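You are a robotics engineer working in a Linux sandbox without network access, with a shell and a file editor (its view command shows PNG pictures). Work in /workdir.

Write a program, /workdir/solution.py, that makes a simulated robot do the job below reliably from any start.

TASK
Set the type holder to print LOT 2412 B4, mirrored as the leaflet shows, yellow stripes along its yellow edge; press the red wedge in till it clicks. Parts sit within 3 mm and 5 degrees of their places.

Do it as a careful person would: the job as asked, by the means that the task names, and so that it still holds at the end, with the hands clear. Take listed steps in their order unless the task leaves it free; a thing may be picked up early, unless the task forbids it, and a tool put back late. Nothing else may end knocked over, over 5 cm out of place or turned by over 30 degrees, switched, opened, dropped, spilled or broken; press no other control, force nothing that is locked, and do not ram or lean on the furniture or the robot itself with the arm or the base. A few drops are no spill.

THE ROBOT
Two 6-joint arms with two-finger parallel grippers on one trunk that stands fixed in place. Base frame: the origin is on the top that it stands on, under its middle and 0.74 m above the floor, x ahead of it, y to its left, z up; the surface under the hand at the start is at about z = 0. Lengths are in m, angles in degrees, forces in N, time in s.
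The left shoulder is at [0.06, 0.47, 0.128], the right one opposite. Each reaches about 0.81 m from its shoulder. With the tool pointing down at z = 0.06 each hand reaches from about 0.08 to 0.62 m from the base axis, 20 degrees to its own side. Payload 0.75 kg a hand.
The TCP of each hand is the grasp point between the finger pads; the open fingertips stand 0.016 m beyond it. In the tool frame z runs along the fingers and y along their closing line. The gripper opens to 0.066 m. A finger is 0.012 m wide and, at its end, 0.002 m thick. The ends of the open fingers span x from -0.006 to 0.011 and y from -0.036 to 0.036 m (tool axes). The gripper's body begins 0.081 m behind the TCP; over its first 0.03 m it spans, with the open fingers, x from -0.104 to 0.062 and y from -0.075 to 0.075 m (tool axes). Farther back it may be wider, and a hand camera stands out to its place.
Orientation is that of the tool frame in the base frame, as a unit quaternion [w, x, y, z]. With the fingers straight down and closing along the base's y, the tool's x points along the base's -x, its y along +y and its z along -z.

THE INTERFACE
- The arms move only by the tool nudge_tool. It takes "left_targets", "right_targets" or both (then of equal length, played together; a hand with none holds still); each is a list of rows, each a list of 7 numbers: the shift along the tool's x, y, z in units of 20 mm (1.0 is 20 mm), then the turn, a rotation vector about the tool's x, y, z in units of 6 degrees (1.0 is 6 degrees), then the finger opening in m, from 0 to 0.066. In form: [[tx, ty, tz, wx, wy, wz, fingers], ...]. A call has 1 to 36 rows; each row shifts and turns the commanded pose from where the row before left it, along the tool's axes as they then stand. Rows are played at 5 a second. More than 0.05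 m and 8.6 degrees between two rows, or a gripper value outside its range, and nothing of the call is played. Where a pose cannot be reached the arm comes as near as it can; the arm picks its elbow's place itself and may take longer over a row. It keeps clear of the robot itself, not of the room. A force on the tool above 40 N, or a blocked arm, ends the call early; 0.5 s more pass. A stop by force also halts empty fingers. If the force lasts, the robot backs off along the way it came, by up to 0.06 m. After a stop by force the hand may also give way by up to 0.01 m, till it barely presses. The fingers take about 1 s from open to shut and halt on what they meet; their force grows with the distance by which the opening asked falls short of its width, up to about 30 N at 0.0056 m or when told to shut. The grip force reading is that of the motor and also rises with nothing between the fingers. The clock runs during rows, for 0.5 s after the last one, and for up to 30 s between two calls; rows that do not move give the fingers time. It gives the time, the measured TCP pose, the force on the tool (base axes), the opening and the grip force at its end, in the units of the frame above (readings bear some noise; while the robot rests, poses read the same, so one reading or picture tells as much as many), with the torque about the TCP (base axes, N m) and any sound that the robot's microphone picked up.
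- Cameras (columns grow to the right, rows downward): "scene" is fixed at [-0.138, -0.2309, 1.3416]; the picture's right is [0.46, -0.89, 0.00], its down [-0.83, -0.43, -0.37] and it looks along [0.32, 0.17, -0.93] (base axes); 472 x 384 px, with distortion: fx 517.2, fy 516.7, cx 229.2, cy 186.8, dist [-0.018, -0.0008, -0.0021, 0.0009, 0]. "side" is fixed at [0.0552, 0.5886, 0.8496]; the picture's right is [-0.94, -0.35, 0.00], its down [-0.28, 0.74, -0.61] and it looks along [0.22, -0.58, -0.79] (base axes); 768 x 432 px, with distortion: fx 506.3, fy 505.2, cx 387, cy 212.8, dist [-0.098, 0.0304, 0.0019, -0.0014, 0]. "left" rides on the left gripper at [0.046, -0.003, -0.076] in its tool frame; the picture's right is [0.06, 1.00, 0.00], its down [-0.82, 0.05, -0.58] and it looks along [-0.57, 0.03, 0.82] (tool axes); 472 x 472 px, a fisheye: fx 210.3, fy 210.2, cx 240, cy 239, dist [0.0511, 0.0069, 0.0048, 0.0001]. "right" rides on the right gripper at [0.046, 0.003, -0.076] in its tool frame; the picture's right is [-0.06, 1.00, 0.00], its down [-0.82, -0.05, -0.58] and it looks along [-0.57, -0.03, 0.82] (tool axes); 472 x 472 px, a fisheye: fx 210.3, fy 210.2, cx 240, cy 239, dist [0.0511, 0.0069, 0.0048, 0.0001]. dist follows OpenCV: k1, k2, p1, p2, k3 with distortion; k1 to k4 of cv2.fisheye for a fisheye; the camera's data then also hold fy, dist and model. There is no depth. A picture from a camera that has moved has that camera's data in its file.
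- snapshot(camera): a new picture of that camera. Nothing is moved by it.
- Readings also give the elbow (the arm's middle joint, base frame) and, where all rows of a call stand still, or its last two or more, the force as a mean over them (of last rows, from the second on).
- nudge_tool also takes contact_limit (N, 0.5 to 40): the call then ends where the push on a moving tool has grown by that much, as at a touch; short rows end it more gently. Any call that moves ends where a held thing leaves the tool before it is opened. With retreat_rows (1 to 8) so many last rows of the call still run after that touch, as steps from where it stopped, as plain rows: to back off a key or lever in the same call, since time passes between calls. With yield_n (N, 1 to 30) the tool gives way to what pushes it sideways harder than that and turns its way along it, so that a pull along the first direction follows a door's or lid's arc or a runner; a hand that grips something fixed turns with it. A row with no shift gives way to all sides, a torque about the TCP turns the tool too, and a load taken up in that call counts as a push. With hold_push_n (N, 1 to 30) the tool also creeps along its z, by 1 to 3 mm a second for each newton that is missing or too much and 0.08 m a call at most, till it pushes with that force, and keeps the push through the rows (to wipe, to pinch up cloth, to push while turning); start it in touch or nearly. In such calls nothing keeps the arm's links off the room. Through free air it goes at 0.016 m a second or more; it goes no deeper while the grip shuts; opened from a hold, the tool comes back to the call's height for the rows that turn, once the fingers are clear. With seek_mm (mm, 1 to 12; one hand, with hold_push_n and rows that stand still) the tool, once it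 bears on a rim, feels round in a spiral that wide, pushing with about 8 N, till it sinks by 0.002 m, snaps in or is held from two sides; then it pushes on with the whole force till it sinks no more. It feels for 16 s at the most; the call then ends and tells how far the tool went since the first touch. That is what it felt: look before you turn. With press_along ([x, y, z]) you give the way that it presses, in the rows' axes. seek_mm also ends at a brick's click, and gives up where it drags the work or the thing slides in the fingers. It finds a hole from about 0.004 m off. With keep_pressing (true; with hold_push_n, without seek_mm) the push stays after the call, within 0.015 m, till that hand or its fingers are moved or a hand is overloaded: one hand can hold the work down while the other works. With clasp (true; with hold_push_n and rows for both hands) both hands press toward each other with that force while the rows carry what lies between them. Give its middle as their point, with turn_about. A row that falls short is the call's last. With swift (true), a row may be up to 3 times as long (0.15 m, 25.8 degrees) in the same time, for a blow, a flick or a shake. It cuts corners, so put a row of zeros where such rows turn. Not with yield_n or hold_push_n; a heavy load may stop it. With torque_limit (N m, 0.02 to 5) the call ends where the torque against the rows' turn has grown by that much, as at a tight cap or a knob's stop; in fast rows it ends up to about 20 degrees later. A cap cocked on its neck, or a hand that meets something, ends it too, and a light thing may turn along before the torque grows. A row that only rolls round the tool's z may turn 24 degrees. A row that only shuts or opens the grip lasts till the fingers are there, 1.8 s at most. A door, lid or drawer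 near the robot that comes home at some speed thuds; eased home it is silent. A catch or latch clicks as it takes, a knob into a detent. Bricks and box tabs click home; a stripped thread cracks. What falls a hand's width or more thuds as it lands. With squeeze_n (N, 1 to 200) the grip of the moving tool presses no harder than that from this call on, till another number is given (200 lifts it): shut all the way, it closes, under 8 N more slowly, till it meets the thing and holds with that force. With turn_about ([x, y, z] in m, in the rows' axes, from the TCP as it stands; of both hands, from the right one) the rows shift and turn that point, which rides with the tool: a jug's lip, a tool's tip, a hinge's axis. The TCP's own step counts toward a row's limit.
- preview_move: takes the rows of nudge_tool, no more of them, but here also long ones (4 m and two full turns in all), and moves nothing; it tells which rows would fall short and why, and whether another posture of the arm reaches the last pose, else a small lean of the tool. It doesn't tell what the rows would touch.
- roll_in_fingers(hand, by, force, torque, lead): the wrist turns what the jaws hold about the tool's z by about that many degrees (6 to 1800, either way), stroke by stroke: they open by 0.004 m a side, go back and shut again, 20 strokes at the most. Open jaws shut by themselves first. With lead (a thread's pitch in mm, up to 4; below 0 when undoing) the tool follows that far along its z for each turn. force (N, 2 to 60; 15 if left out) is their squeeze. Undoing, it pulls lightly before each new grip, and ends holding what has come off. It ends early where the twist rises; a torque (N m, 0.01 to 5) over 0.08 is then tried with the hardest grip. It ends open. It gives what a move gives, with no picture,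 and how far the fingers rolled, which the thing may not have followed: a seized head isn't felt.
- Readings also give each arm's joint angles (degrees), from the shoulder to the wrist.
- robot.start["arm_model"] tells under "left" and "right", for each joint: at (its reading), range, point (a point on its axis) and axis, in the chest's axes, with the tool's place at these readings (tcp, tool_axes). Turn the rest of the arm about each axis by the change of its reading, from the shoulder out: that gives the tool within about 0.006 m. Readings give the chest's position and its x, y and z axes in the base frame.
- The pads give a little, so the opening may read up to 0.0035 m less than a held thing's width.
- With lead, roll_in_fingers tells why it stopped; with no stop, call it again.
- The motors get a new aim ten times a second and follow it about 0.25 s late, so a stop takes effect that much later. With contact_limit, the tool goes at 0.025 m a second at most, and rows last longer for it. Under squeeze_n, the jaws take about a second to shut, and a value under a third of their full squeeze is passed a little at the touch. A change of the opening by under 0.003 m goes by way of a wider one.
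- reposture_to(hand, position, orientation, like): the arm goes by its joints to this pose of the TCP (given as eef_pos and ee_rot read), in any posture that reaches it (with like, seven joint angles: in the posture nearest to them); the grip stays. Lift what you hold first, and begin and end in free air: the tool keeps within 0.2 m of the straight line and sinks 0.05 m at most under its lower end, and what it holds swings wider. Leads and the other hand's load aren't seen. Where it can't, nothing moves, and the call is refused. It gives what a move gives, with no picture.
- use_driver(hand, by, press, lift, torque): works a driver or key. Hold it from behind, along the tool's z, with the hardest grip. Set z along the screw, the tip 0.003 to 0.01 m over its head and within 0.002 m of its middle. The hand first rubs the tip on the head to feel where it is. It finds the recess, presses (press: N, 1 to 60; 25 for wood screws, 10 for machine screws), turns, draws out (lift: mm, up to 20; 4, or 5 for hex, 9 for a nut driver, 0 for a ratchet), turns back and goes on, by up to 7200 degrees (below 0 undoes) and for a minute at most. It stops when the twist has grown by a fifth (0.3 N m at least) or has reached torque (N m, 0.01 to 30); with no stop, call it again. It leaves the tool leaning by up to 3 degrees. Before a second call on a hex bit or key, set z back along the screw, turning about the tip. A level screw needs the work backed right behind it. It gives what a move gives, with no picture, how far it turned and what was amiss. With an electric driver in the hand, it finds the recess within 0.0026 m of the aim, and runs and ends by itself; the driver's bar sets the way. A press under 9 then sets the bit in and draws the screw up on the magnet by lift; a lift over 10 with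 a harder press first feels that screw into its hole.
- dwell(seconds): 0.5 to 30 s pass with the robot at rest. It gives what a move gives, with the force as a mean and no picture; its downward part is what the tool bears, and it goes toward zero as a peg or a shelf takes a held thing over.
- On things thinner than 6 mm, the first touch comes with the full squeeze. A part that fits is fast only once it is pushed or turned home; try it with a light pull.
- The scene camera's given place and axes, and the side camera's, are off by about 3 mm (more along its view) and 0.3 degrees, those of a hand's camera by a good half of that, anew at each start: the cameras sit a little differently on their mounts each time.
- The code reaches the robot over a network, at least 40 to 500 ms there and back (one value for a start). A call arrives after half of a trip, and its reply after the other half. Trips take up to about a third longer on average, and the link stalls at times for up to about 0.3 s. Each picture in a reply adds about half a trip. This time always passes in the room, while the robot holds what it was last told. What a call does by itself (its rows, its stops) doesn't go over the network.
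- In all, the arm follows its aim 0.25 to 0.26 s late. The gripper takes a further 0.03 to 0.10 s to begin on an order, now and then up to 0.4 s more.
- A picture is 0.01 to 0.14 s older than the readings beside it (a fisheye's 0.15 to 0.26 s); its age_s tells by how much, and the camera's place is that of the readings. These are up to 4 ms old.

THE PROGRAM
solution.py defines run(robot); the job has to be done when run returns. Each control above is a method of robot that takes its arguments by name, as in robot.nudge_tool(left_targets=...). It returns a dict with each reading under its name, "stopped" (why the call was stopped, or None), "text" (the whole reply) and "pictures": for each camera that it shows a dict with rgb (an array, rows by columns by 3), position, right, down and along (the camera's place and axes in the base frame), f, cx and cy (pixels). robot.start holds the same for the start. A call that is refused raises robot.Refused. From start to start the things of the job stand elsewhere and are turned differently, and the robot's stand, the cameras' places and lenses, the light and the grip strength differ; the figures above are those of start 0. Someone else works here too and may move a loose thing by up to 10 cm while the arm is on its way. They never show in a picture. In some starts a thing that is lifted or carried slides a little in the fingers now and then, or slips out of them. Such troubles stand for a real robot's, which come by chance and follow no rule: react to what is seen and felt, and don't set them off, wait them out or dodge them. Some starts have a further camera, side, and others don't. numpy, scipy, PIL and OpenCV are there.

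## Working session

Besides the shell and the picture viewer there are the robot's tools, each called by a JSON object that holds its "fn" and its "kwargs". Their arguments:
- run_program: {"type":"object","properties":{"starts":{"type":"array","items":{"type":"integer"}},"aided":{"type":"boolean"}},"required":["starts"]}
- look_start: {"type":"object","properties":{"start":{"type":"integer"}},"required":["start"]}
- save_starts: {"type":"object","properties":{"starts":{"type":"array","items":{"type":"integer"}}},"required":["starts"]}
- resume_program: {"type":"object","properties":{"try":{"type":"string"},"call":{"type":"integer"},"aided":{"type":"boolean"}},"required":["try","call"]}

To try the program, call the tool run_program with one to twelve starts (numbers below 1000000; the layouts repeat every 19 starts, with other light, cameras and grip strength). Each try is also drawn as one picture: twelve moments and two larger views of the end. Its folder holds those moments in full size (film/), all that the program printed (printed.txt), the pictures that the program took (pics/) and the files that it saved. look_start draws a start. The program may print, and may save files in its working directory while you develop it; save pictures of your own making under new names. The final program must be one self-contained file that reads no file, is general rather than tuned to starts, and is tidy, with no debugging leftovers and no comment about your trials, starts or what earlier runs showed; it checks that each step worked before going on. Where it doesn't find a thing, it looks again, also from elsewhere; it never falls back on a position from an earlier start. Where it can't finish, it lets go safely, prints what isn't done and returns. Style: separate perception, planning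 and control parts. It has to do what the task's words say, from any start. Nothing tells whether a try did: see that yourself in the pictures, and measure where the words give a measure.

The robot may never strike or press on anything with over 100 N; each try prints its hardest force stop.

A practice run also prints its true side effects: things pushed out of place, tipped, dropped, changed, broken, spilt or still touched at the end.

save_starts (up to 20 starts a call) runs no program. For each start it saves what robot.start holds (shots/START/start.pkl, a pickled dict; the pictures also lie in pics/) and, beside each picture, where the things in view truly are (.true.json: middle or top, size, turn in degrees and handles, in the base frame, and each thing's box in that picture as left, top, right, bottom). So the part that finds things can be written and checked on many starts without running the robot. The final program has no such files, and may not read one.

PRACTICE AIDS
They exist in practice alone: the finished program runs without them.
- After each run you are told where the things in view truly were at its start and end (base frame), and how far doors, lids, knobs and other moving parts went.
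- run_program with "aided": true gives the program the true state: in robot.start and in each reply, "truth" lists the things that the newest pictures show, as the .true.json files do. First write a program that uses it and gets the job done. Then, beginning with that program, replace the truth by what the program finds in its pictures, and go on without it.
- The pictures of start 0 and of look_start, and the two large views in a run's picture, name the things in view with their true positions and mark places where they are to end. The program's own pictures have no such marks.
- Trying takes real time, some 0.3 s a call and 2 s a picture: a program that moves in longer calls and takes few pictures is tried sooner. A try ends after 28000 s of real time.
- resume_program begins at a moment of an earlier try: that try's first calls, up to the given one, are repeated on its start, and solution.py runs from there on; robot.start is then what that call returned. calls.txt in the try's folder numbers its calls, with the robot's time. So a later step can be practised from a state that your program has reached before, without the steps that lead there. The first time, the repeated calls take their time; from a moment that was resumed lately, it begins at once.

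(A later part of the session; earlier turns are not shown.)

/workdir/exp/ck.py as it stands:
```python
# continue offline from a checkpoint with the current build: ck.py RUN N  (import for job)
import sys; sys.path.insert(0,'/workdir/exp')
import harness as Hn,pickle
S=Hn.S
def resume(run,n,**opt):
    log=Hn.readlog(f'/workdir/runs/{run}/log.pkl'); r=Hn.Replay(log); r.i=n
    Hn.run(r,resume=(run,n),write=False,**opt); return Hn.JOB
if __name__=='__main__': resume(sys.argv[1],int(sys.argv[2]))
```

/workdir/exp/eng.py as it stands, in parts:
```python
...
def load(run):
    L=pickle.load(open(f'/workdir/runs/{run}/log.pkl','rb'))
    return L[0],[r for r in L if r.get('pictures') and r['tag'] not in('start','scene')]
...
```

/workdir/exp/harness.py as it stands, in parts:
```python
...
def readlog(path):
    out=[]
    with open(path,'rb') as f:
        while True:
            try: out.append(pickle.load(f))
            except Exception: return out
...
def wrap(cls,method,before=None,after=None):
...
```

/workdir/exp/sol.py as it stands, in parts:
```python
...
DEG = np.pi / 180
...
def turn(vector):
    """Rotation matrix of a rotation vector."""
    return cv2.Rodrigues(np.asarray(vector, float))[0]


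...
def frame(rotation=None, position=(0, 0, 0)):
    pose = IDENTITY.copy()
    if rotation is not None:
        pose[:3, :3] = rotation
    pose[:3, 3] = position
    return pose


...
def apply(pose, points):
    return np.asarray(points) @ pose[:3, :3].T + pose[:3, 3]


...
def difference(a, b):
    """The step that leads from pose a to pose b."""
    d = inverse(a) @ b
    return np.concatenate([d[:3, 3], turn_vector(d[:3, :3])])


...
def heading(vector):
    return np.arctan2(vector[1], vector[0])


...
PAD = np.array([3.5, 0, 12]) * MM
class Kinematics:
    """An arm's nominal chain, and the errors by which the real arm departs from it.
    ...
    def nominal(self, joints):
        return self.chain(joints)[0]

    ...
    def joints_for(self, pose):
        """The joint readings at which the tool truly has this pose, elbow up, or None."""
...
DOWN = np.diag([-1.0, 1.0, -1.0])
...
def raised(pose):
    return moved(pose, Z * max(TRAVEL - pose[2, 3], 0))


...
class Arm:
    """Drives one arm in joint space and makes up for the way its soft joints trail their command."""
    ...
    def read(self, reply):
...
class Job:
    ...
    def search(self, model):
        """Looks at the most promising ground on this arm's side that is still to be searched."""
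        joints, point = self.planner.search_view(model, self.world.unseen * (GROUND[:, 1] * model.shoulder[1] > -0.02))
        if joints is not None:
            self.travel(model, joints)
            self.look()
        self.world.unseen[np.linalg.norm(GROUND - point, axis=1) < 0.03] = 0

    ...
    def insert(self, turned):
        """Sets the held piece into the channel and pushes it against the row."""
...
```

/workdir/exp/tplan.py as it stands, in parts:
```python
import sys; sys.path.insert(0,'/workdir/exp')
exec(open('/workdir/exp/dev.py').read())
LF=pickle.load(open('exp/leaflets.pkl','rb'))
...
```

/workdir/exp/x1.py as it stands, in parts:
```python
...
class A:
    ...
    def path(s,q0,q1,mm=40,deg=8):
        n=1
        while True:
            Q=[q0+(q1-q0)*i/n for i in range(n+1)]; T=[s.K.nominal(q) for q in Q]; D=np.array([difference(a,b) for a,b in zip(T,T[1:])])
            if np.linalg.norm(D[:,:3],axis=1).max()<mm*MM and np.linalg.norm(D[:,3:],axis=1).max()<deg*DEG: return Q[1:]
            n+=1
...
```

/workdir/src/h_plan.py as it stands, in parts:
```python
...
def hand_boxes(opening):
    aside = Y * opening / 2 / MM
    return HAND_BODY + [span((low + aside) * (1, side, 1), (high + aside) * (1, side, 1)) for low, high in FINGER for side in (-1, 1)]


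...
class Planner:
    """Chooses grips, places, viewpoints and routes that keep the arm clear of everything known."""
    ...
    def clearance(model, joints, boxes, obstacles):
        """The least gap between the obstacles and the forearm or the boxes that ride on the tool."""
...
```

```bash
cd /workdir; tail -n 22 runs/014_start37/trace.txt | cut -c1-220; grep -B6 -A4 "no way to move" runs/014_start37/trace.txt | cut -c1-620
```

```text
[322 696s]    glide insert z=39.3 err(tool) [1.0 0.1 -1.3 0.2 0.2 0.1] F [-3.3 4.2 0.7] w 26.7
[323 699s]    glide insert z=39.3 err(tool) [0.1 0.0 -0.8 0.1 0.1 -0.1] F [-3.5 5.8 -0.1] w 26.7
[324 699s] look#94 look_a l [275 66 40] d=0.4/0.13 7 H[271.6 25.2 -0.0 -94.8] load seat[5.4 0.1 24.5] p0 inH[-35.6 0.2 15.6 179.9] err[-0.8 1.4 -0.3] tilt 0/0
[324 699s]    row ???+++++ [0.0 0.0 0.0 0.0 0.0 0.5 0.0 0.2]
[325 702s]    fingers 37 -> 36.9
[326 704s]    glide rise z=85.0 err(tool) [0.4 -0.2 -0.2 0.3 0.5 -0.1] F [0.1 0.6 -2.4] w 36.9
[327 704s] look#95 check_ l [276 65 85] d=0.4/0.13 7 H[271.4 25.1 -0.0 -94.8]
[327 704s]    row ??+++++++ [0.0 0.0 0.0 0.0 -0.5 -0.5 -0.5 0.0 0.0]
[327 704s] == advance 9 [0.0 0.0 0.0 0.0 -0.5 -0.5 -0.5 0.0 0.0] real 1038s cpu 105s
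[327 704s] pick B [80.1 353.7 2.3 68.1] left lean 24 open 42 cost 2.5 -> slot
[329 712s] PRINT Trying again: the left arm did not get there (None)
[329 712s] == advance 9 [0.0 0.0 0.0 0.0 -0.5 -0.5 -0.5 0.0 0.0] real 1048s cpu 105s
[329 712s] pick B [80.1 353.7 2.3 68.1] left lean 34 open 42 cost 3.1 -> [180.0 80.0 0.0 180.0] tilt 0
[331 715s] PRINT Trying again: the left arm did not get there (None)
[331 715s] == advance 9 [0.0 0.0 0.0 0.0 -0.5 -0.5 -0.5 0.0 0.0] real 1052s cpu 106s
[331 715s] pick B [80.1 353.7 2.3 68.1] left lean 24 open 42 cost 6.5 -> slot
[333 719s] PRINT Trying again: the left arm did not get there (None)
[333 719s] == advance 9 [0.0 0.0 0.0 0.0 -0.5 -0.5 -0.5 0.0 0.0] real 1057s cpu 106s
[333 719s] pick B [80.1 353.7 2.3 68.1] left lean 44 open 42 cost 5.0 -> [180.0 80.0 0.0 -30.0] tilt 0
[335 722s] PRINT Trying again: the left arm did not get there (None)
[335 722s] PRINT STOP maxset
[335 722s] PRINT end real 1061s cpu 107s pics 95
[44 127s] pick L [111.4 -74.8 0.1 96.9] right lean 24 open 42 cost 2.0 -> slot
[46 144s]    glide approach z=49.9 err(tool) [1.0 -0.3 -0.7 0.3 -0.0 -0.3] F [-0.4 0.8 1.2] w 41.8
[47 144s] forget L [111.4 -74.8 0.1 96.9]
[47 144s] look#22 as_pla r [111 -82 50] d=0.8/0.28 space,2,wedge
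[47 144s] == advance 0 [] real 233s cpu 40s
[47 144s] forget None:side [447.0 -240.7 2.2 -2.5]
[47 144s] PRINT Trying again: no way to move 'L'
[48 148s]    glide rise z=85.0 err(tool) [-0.3 1.7 0.1 -0.4 -0.2 0.1] F [0.0 0.1 -2.3] w 41.8
[48 148s] == advance 0 [] real 236s cpu 40s
[50 152s] look#23 search r [413 -257 162] d=1.1/0.30 4 H-missed
[52 159s] look#24 search r [397 -281 160] d=1.4/0.33 5,4 H-missed
```

```bash
cd /workdir; cat > /tmp/a.py <<'EOF'
import sys; sys.path.insert(0,'/workdir/exp')
import harness as Hn,numpy as np
log=Hn.readlog('/workdir/runs/014_start37/log.pkl')
for n in range(327,336):
    name,kw,r=log[n]
    if name=='nudge_tool': print(n,len(list(kw.values())[0]),r['left_eef_pos'],r['left_joint angles'],r['left_ft_force'],[l for l in r['text'].split('\n') if not l.startswith(('t:','left','right','chest'))])
print(log[0][2]['arm_model']['left']['range'])
EOF
python3 /tmp/a.py; cat > /tmp/b.py <<'EOF'
exec(open('/workdir/exp/ck.py').read().split("if __name__")[0])
np=S.np
Hn.wrap(S.Planner,'route',None,lambda pl,r,model,start,goal,boxes:print('route',[np.r_[q/S.DEG,model.nominal(q)[:3,3]/S.MM] for q in r]))
resume('014_start37',327,maxset=4,glides=False)
EOF
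python3 /tmp/b.py | grep route | cut -c1-300
```

```text
328 26 [0.0843, 0.3405, 0.0852] [94.6, -21.4, 0.0, 143.8, -10.2, 79.3, -12.6] [0.4, -4.1, -0.8] []
329 7 [0.0839, 0.3411, 0.0848] [94.8, -21.4, 0.0, 144.0, -10.2, 79.2, -12.6] [0.4, -2.3, 2.0] []
330 4 [0.0847, 0.3409, 0.0835] [96.6, -12.3, 0.0, 140.4, -11.5, 84.5, -11.1] [4.1, 0.5, -2.9] []
331 7 [0.0848, 0.3408, 0.0837] [96.7, -12.2, 0.0, 140.3, -11.5, 84.6, -11.3] [4.9, -0.3, -1.3] []
332 4 [0.0783, 0.3365, 0.0904] [95.0, -22.2, 0.0, 142.8, -8.7, 79.9, -13.4] [-0.7, -2.8, -0.2] []
333 8 [0.0801, 0.3383, 0.0873] [94.6, -21.3, 0.0, 143.1, -8.9, 79.7, -13.5] [-0.5, -0.5, 2.1] []
334 5 [0.0836, 0.3398, 0.0847] [97.7, -7.7, 0.0, 138.3, -11.8, 87.7, -10.2] [2.8, 1.0, -1.2] []
335 7 [0.0836, 0.3397, 0.0847] [97.7, -7.7, 0.0, 138.2, -11.9, 87.7, -10.2] [3.1, 1.5, -1.0] []
[[-175.0, 175.0], [-104.0, 70.0], [0.0, 0.0], [2.0, 178.0], [-175.0, 175.0], [-105.0, 126.0], [-175.0, 175.0]]
route [array([94.6, -20.7, 144.0, -9.3, 79.4, -13.9, 81.5, 343.0, 82.7])]
route [array([97.0, -12.0, 140.4, -10.6, 84.5, -11.0, 80.9, 341.5, 82.5])]
route [array([94.6, -20.7, 144.0, -9.3, 79.4, -13.9, 81.5, 343.0, 82.7])]
route [array([98.6, -3.8, 137.0, -11.5, 89.7, -8.8, 80.4, 340.2, 82.4])]
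```

```bash
cd /workdir; cat > exp/probe.py <<'EOF'
import sys,pickle,itertools; sys.path.insert(0,'/workdir/exp')
import numpy as np, sol as S
from sol import *
def run(robot):
    arm=Arm(robot,'left'); m=arm.model; out=[]; rng=np.random.default_rng(0)
    def preview(path):
        qs=[arm.command]
        for q in path:
            n=int(np.abs(q-qs[-1]).max()/(14*DEG))+1; qs+=[qs[-1]+(q-qs[-1])*(k+1)/n for k in range(n)]
        P=[m.nominal(q) for q in qs]; rows=[(s[:3]/.02).tolist()+(s[3:]/(6*DEG)).tolist()+[.042] for s in (difference(a,b) for a,b in zip(P,P[1:]))]
        try: return len(rows),robot.preview_move(left_targets=rows)['text']
        except robot.Refused as e: return len(rows),'REFUSED '+str(e)
    def probe(tag,p,yaw,pitch):
        R=turn(Z*yaw)@turn(Y*pitch)@DOWN; pose=frame(R,np.r_[p,.014]-R@PAD); lo,hi=m.joints_for(pose),m.joints_for(raised(pose))
        if lo is None or hi is None or np.abs(lo-hi).max()>35*DEG: return 0
        away=m.joints_for(frame(DOWN,(0.06+.28*np.cos(-hi[0]),.47+.28*np.sin(-hi[0]),.15))); away[5]=hi[5]
        out.append((tag,p,yaw,pitch,lo,hi,preview([away,hi,lo]))); return 1
    for tag,count in ('foot',450),('pole',200):
        n=0
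        while n<count:
            if tag=='foot': a=rng.uniform(-110,10)*DEG; p=np.array([.06,.47])+rng.uniform(.09,.24)*np.array([np.cos(a),np.sin(a)])
            else: a=rng.uniform(-20,100)*DEG; p=rng.uniform(.06,.2)*np.array([np.cos(a),np.sin(a)])
            n+=probe(tag,p,rng.uniform(0,2*np.pi),rng.choice([0,0,12,-12,24,-24,34,-34,44])*DEG)
    pickle.dump((robot.start,out),open('probe.pkl','wb'))
    for o in out[:3]: print(o[-1])
EOF
cat > solution.py <<'EOF'
import sys
sys.path.insert(0,'/workdir/exp')
from probe import run
EOF
python3 - <<'EOF'
import sys,pickle,os; sys.path.insert(0,'/workdir/exp'); os.chdir('/tmp')
import probe
class R:
    start=pickle.load(open('/workdir/shots/18/start.pkl','rb')); Refused=KeyError
    def preview_move(s,**k): return {'text':'x'}
probe.run(R())
EOF
```

```text
(10, 'x')
(17, 'x')
(9, 'x')
```

{"fn": "run_program", "kwargs": {"starts": [37], "aided": true}}

```text
start 37: the program ran to its end; ended at 223 s after 650 calls; force stops 0; side effects: none; picture: runs/015_start37/film.png
truly, at the start (base frame, m): type holder middle [0.311, 0.022, 0.011], turned -95.0 degrees; letter l type middle [0.113, -0.076, 0.011], turned 97.0 degrees; letter o type middle [0.163, 0.192, 0.011], turned 116.0 degrees; letter t type middle [0.498, 0.286, 0.011], turned 100.0 degrees; brass space middle [0.211, -0.003, 0.009], turned 12.0 degrees; figure two type middle [0.145, 0.03, 0.011], turned 90.0 degrees; figure four type middle [0.41, -0.365, 0.011], turned -170.0 degrees; figure one type middle [0.488, 0.236, 0.011], turned 152.0 degrees; figure two type middle [0.112, -0.311, 0.011], turned 79.0 degrees; brass space middle [0.088, 0.117, 0.009], turned 60.0 degrees; letter b type middle [0.082, 0.354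, 0.011], turned 69.0 degrees; figure four type middle [0.28, -0.115, 0.011], turned -105.0 degrees; lock wedge middle [0.084, -0.136, 0.013], turned 126.0 degrees; figure seven type middle [0.289, 0.232, 0.016], turned -89.0 degrees; figure three type middle [0.231, -0.185, 0.016], turned -90.0 degrees; figure eight type middle [0.228, 0.19, 0.016], turned -89.0 degrees
truly, at the end (base frame, m): type holder middle [0.311, 0.022, 0.011], turned -95.0 degrees; letter l type middle [0.113, -0.076, 0.011], turned 97.0 degrees; letter o type middle [0.163, 0.192, 0.011], turned 116.0 degrees; letter t type middle [0.498, 0.286, 0.011], turned 100.0 degrees; brass space middle [0.211, -0.003, 0.009], turned 12.0 degrees; figure two type middle [0.145, 0.03, 0.011], turned 90.0 degrees; figure four type middle [0.41, -0.365, 0.011], turned -170.0 degrees; figure one type middle [0.488, 0.236, 0.011], turned 152.0 degrees; figure two type middle [0.112, -0.311, 0.011], turned 79.0 degrees; brass space middle [0.088, 0.117, 0.009], turned 60.0 degrees; letter b type middle [0.082, 0.354, 0.011], turned 69.0 degrees; figure four type middle [0.28, -0.115, 0.011], turned -105.0 degrees; lock wedge middle [0.084, -0.136, 0.013], turned 126.0 degrees; figure seven type middle [0.289, 0.232, 0.016], turned -89.0 degrees; figure three type middle [0.231, -0.185, 0.016], turned -90.0 degrees; figure eight type middle [0.228, 0.19, 0.016], turned -89.0 degrees
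(8, "left hand would fall short: row 6, 7, 8 (row 6: the arm would meet the robot's body; short by 0.015 m and 0.0 degrees; no clear posture reaches the last pose from here)")
(17, 'every row is in reach')
(8, 'every row is in reach')
```

```bash
cd /workdir; cat > exp/t21.py <<'EOF'
exec(open('/workdir/exp/dev.py').read())
import re,collections
start,out=pickle.load(open('/workdir/runs/015_start37/probe.pkl','rb')); m=Kinematics(start,'left')
print(collections.Counter((o[0],re.sub(r'[\d.]+(, )?','',o[-1][1])[:150]) for o in out).most_common(12))
for tag,c in ('foot',np.array([.06,.47])),('pole',np.zeros(2)):
    O=[o for o in out if o[0]==tag]; bad=np.array(['short' in o[-1][1] for o in O]); r=np.array([np.linalg.norm(o[1]-c) for o in O])
    own=np.array([Planner.clearance(m,o[4],hand_boxes(.042),[Box(b.pose,b.half+4*MM) for b in POLE+ARM_FEET]) for o in O])
    print(tag,bad.mean())
    for lo in np.arange(.06,.24,.02):
        k=(r>=lo)&(r<lo+.02)
        if k.any(): print(f'  r {lo:.2f} n{k.sum()} bad {bad[k].sum()}  passed by my model {(own[k]>.001).sum()}, of them bad {(bad&k&(own>.001)).sum()}; good but rejected {(~bad&k&(own<=.001)).sum()}')
EOF
python3 exp/t21.py
```

```text
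[(('foot', 'every row is in reach'), 233), (('foot', "left hand would fall short: row  (row : the arm would meet the robot's body; short by  m and  degrees; no clear posture reaches the last pose from her"), 212), (('pole', 'every row is in reach'), 134), (('pole', "left hand would fall short: row  (row : the arm would meet the robot's body; short by  m and  degrees; no clear posture reaches the last pose from her"), 64), (('foot', "left hand would fall short: row  (row : the arm would meet the robot's body; short by  m and  degrees; another posture of the arm reaches the last pos"), 5), (('pole', "left hand would fall short: row  (row : the arm would meet the robot's body; short by  m and  degrees; another posture of the arm reaches the last pos"), 2)]
foot 0.4822222222222222
  r 0.08 n26 bad 26  passed by my model 0, of them bad 0; good but rejected 0
  r 0.10 n63 bad 63  passed by my model 1, of them bad 1; good but rejected 0
  r 0.12 n58 bad 52  passed by my model 10, of them bad 5; good but rejected 1
  r 0.14 n59 bad 44  passed by my model 25, of them bad 14; good but rejected 4
  r 0.16 n59 bad 14  passed by my model 41, of them bad 4; good but rejected 8
  r 0.18 n58 bad 10  passed by my model 43, of them bad 5; good but rejected 10
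  r 0.20 n68 bad 5  passed by my model 63, of them bad 1; good but rejected 1
  r 0.22 n59 bad 3  passed by my model 54, of them bad 0; good but rejected 2
pole 0.33
  r 0.06 n24 bad 22  passed by my model 2, of them bad 1; good but rejected 1
  r 0.08 n37 bad 29  passed by my model 4, of them bad 2; good but rejected 6
  r 0.10 n22 bad 7  passed by my model 5, of them bad 0; good but rejected 10
  r 0.12 n32 bad 7  passed by my model 13, of them bad 0; good but rejected 12
  r 0.14 n28 bad 0  passed by my model 19, of them bad 0; good but rejected 9
  r 0.16 n20 bad 1  passed by my model 16, of them bad 0; good but rejected 3
  r 0.18 n37 bad 0  passed by my model 34, of them bad 0; good but rejected 3
```

```bash
cd /workdir; cat >> exp/t21.py <<'EOF'
print('r, outward lean of wrist, sideways lean, tool x heading from radial, J, short')
for o in sorted([o for o in out if o[0]=='foot'],key=lambda o:np.linalg.norm(o[1]-(.06,.47))):
    d=np.r_[o[1]-(.06,.47),0]; r=np.linalg.norm(d); d/=r; P=m.nominal(o[4]); t=o[-1][1]
    bad='short' in t; lean=np.arcsin(-P[:3,2]@d)/DEG
    if r<.145 and (not bad or lean>18) or r>.17 and bad:
        print(f"{r*1e3:.0f} out{lean:.0f} side{np.arcsin(P[:3,2]@np.cross(Z,d))/DEG:.0f} x{wrap(heading(P[:3,0])-heading(d))/DEG:.0f}",(o[4][[1,2,4]]/DEG).round().astype(int),re.sub(r'.*short: row ([\d, ]+).*short by (\S+) m and (\S+).*',r'rows \1 \2',t)+f'/{o[-1][0]}' if bad else 'OK')
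EOF
python3 exp/t21.py | tail -n +20 | cut -c1-70 | paste - - | column -t -s$'\t'
```

```text
bash: column: command not found
```

```bash
cd /workdir; python3 exp/t21.py | tail -n +20 | cut -c1-70 | paste - -
```

```text
91 out40 side15 x158 [  5 145  74] rows 7, 8, 9  0.034/9	91 out44 side4 x174 [  5 144  75] rows 6, 7, 8  0.025/8
94 out24 side22 x138 [ -6 151  68] rows 7, 8, 9  0.047/9	96 out19 side27 x126 [ -7 152  67] rows 7, 8, 9  0.052/9
97 out20 side-26 x-127 [ -7 152  68] rows 5, 6, 7  0.047/7	100 out24 side-2 x-175 [-12 152  65] rows 6, 7, 8  0.013/8
102 out44 side4 x174 [  7 142  76] rows 7, 8, 9  0.018/9	102 out21 side12 x-30 [-15 153  65] rows 12, 13, 14  0.033/14
106 out22 side-25 x-132 [ -5 150  68] rows 5, 6, 7  0.026/7	108 out24 side1 x177 [-11 150  65] rows 6, 7, 8  0.007/8
108 out21 side-36 x-121 [  3 147  72] rows 8, 9, 10  0.044/10	109 out31 side28 x137 [  5 144  74] rows 7, 8, 9  0.033/9
109 out23 side-24 x46 [ -6 150  69] rows 18, 19, 20  0.021/20	112 out20 side-13 x-146 [-12 151  64] rows 7, 8, 9  0.025/9
112 out42 side10 x165 [  8 140  76] rows 6, 7, 8  0.009/8	114 out20 side-13 x34 [-13 152  64] rows 18, 19, 20  0.015/20
115 out21 side-11 x-153 [-11 150  64] rows 7, 8, 9  0.02/9	116 out35 side-24 x-145 [  7 141  75] rows 5, 6, 7  0.007/7
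117 out37 side-20 x-151 [  8 140  76] rows 5, 6, 7  0.013/7	119 out29 side16 x-31 [ -3 146  70] rows 11, 12, 13  0.005/13
120 out32 side-27 x-140 [  7 141  75] rows 5, 6, 7  0.02/7	121 out34 side1 x179 [  1 143  71] OK
123 out28 side18 x147 [ -1 144  70] rows 8, 9  0.012/9	126 out21 side25 x130 [ -2 146  68] rows 8, 9, 10  0.02/10
126 out38 side-19 x-152 [  9 138  76] OK	127 out26 side20 x141 [ -1 144  69] rows 7, 8, 9  0.014/9
127 out43 side7 x170 [ 10 137  78] OK	127 out12 side1 x177 [-18 153  57] OK
129 out22 side-25 x-132 [ -1 145  68] rows 5, 6, 7  0.014/7	130 out31 side-13 x-156 [  1 142  71] OK
132 out22 side-36 x-123 [  6 142  73] rows 6, 7  0.019/7	137 out34 side5 x171 [  3 140  72] OK
144 out-0 side-0 x170 [-26 157  49] OK	144 out20 side-27 x53 [ -2 144  69] OK
145 out21 side12 x-30 [ -7 146  65] OK	170 out-0 side-0 x103 [-20 153  47] rows 14  0.023/14
175 out-12 side1 x6 [-30 161  37] rows 21  0.021/21	175 out-9 side22 x68 [-17 156  50] rows 14  0.006/14
177 out-18 side-28 x123 [-17 160  51] rows 17  0.025/17	182 out-12 side20 x-121 [-20 157  46] rows 9  0.028/9
183 out-16 side-40 x-67 [ -2 155  60] rows 8  0.023/8	184 out-13 side-31 x-66 [-11 156  54] rows 8  0.017/8
188 out-20 side-12 x149 [-28 163  34] rows 14  0.006/14	190 out-24 side-1 x178 [-33 166  24] rows 10  0.011/10
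193 out-24 side-0 x180 [-32 165  23] rows 9  0.012/9	195 out-18 side28 x-123 [-14 158  49] rows 10  0.008/10
197 out-24 side3 x-173 [-31 164  23] rows 10  0.016/10	197 out-23 side-5 x168 [-30 164  25] rows 11  0.01/11
199 out-25 side34 x53 [ -6 160  54] rows 14  0.029/14	201 out-21 side36 x59 [ -3 156  56] rows 14  0.025/14
211 out-19 side-38 x-62 [ -1 153  57] rows 13  0.018/13	212 out-16 side17 x47 [-17 156  39] rows 16  0.012/16
215 out-32 side-26 x-39 [-10 164  47] rows 8, 9  0.023/9	215 out-30 side15 x28 [-22 165  31] rows 15, 16, 17  0.006/17
229 out-23 side5 x13 [-22 160  21] rows 20  0.016/20	235 out-29 side15 x28 [-18 162  29] rows 15, 16, 17  0.004/17
238 out-29 side16 x29 [-17 161  30] rows 16, 17  0.013/17	
```

```bash
cd /workdir; cat > exp/t22.py <<'EOF'
exec(open('/workdir/exp/dev.py').read())
import re
from scipy.optimize import minimize
start,out=pickle.load(open('/workdir/runs/015_start37/probe.pkl','rb')); m=Kinematics(start,'left')
O=[o for o in out if o[0]=='foot']; P=np.array([m.nominal(o[4]) for o in O]); bad=np.array(['short' in o[-1][1] for o in O])
short=np.array([float(re.search(r'short by (\S+) m',o[-1][1]).group(1)) if b else 0 for o,b in zip(O,bad)])
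rows=[re.search(r'short: row ([\d, ]+)',o[-1][1]).group(1).replace(',','').split() if b else [] for o,b in zip(O,bad)]
lastbad=np.array([str(o[-1][0]) in r for o,r in zip(O,rows)]); print(bad.sum(),lastbad.sum())
print([ (round(np.linalg.norm(o[1]-(.06,.47))*1e3),r,o[-1][0]) for o,r,b,l in zip(O,rows,bad,lastbad) if b and not l])
# hand = points sampled on my boxes; obstacle = stack of square/round prisms
pts=np.vstack([apply(b.pose,np.array(list(itertools.product((-1,0,1),repeat=3)))*b.half) for b in hand_boxes(.042)]); part=np.repeat(np.arange(len(hand_boxes(.042))),27)
W=np.einsum('nij,kj->nki',P[:,:3,:3],pts)+P[:,None,:3,3]-(.06,.47,0)
def dist(p,square):
    R1,H1,R2,H2=p
    rad=np.abs(W[...,:2]).max(-1) if square else np.linalg.norm(W[...,:2],axis=-1)
    return np.minimum(np.maximum(rad-R1,W[...,2]-H1),np.maximum(np.linalg.norm(W[...,:2],axis=-1)-R2,W[...,2]-H2))
for square in 0,1:
    best=min((((dist(p,square).min(1)<0)!=lastbad).sum(),p) for p in itertools.product(np.arange(.07,.13,.005),np.arange(.02,.13,.015),np.arange(.03,.1,.01),(.17,.22)))
    print(square,best)
EOF
python3 exp/t22.py
```

```text
217 217
[]
0 (np.int64(23), (np.float64(0.12000000000000005), np.float64(0.05), np.float64(0.03), 0.17))
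1 (np.int64(41), (np.float64(0.10500000000000004), np.float64(0.05), np.float64(0.03), 0.17))
```

```bash
cd /workdir; ls; wc -l src/*; cat build.py
```

```text
build.py
exp
mont.py
pics
runs
shots
solution.py
src
src_bak1
start0
up.py
v
   142 src/a_geom.py
   105 src/b_arm.py
   178 src/c_looks.py
   248 src/d_sight.py
   312 src/e_find.py
   148 src/f_map.py
   191 src/g_world.py
   250 src/h_plan.py
    95 src/i_arm.py
   398 src/j_job.py
  2067 total
"""dev: build.py final | dev [options as python statements]"""
import glob,sys
src=''.join(open(f).read() for f in sorted(glob.glob('/workdir/src/[a-z]_*.py')))
open('/workdir/exp/sol.py','w').write(src)
if sys.argv[1]=='final': open('/workdir/solution.py','w').write(src)
elif sys.argv[1]=='dev': open('/workdir/solution.py','w').write(f"import sys\nsys.path.insert(0,'/workdir/exp')\nimport harness\ndef run(robot): harness.run(robot,{','.join(sys.argv[2:])})\n")
print(len(src.split('\n')),'lines')
```

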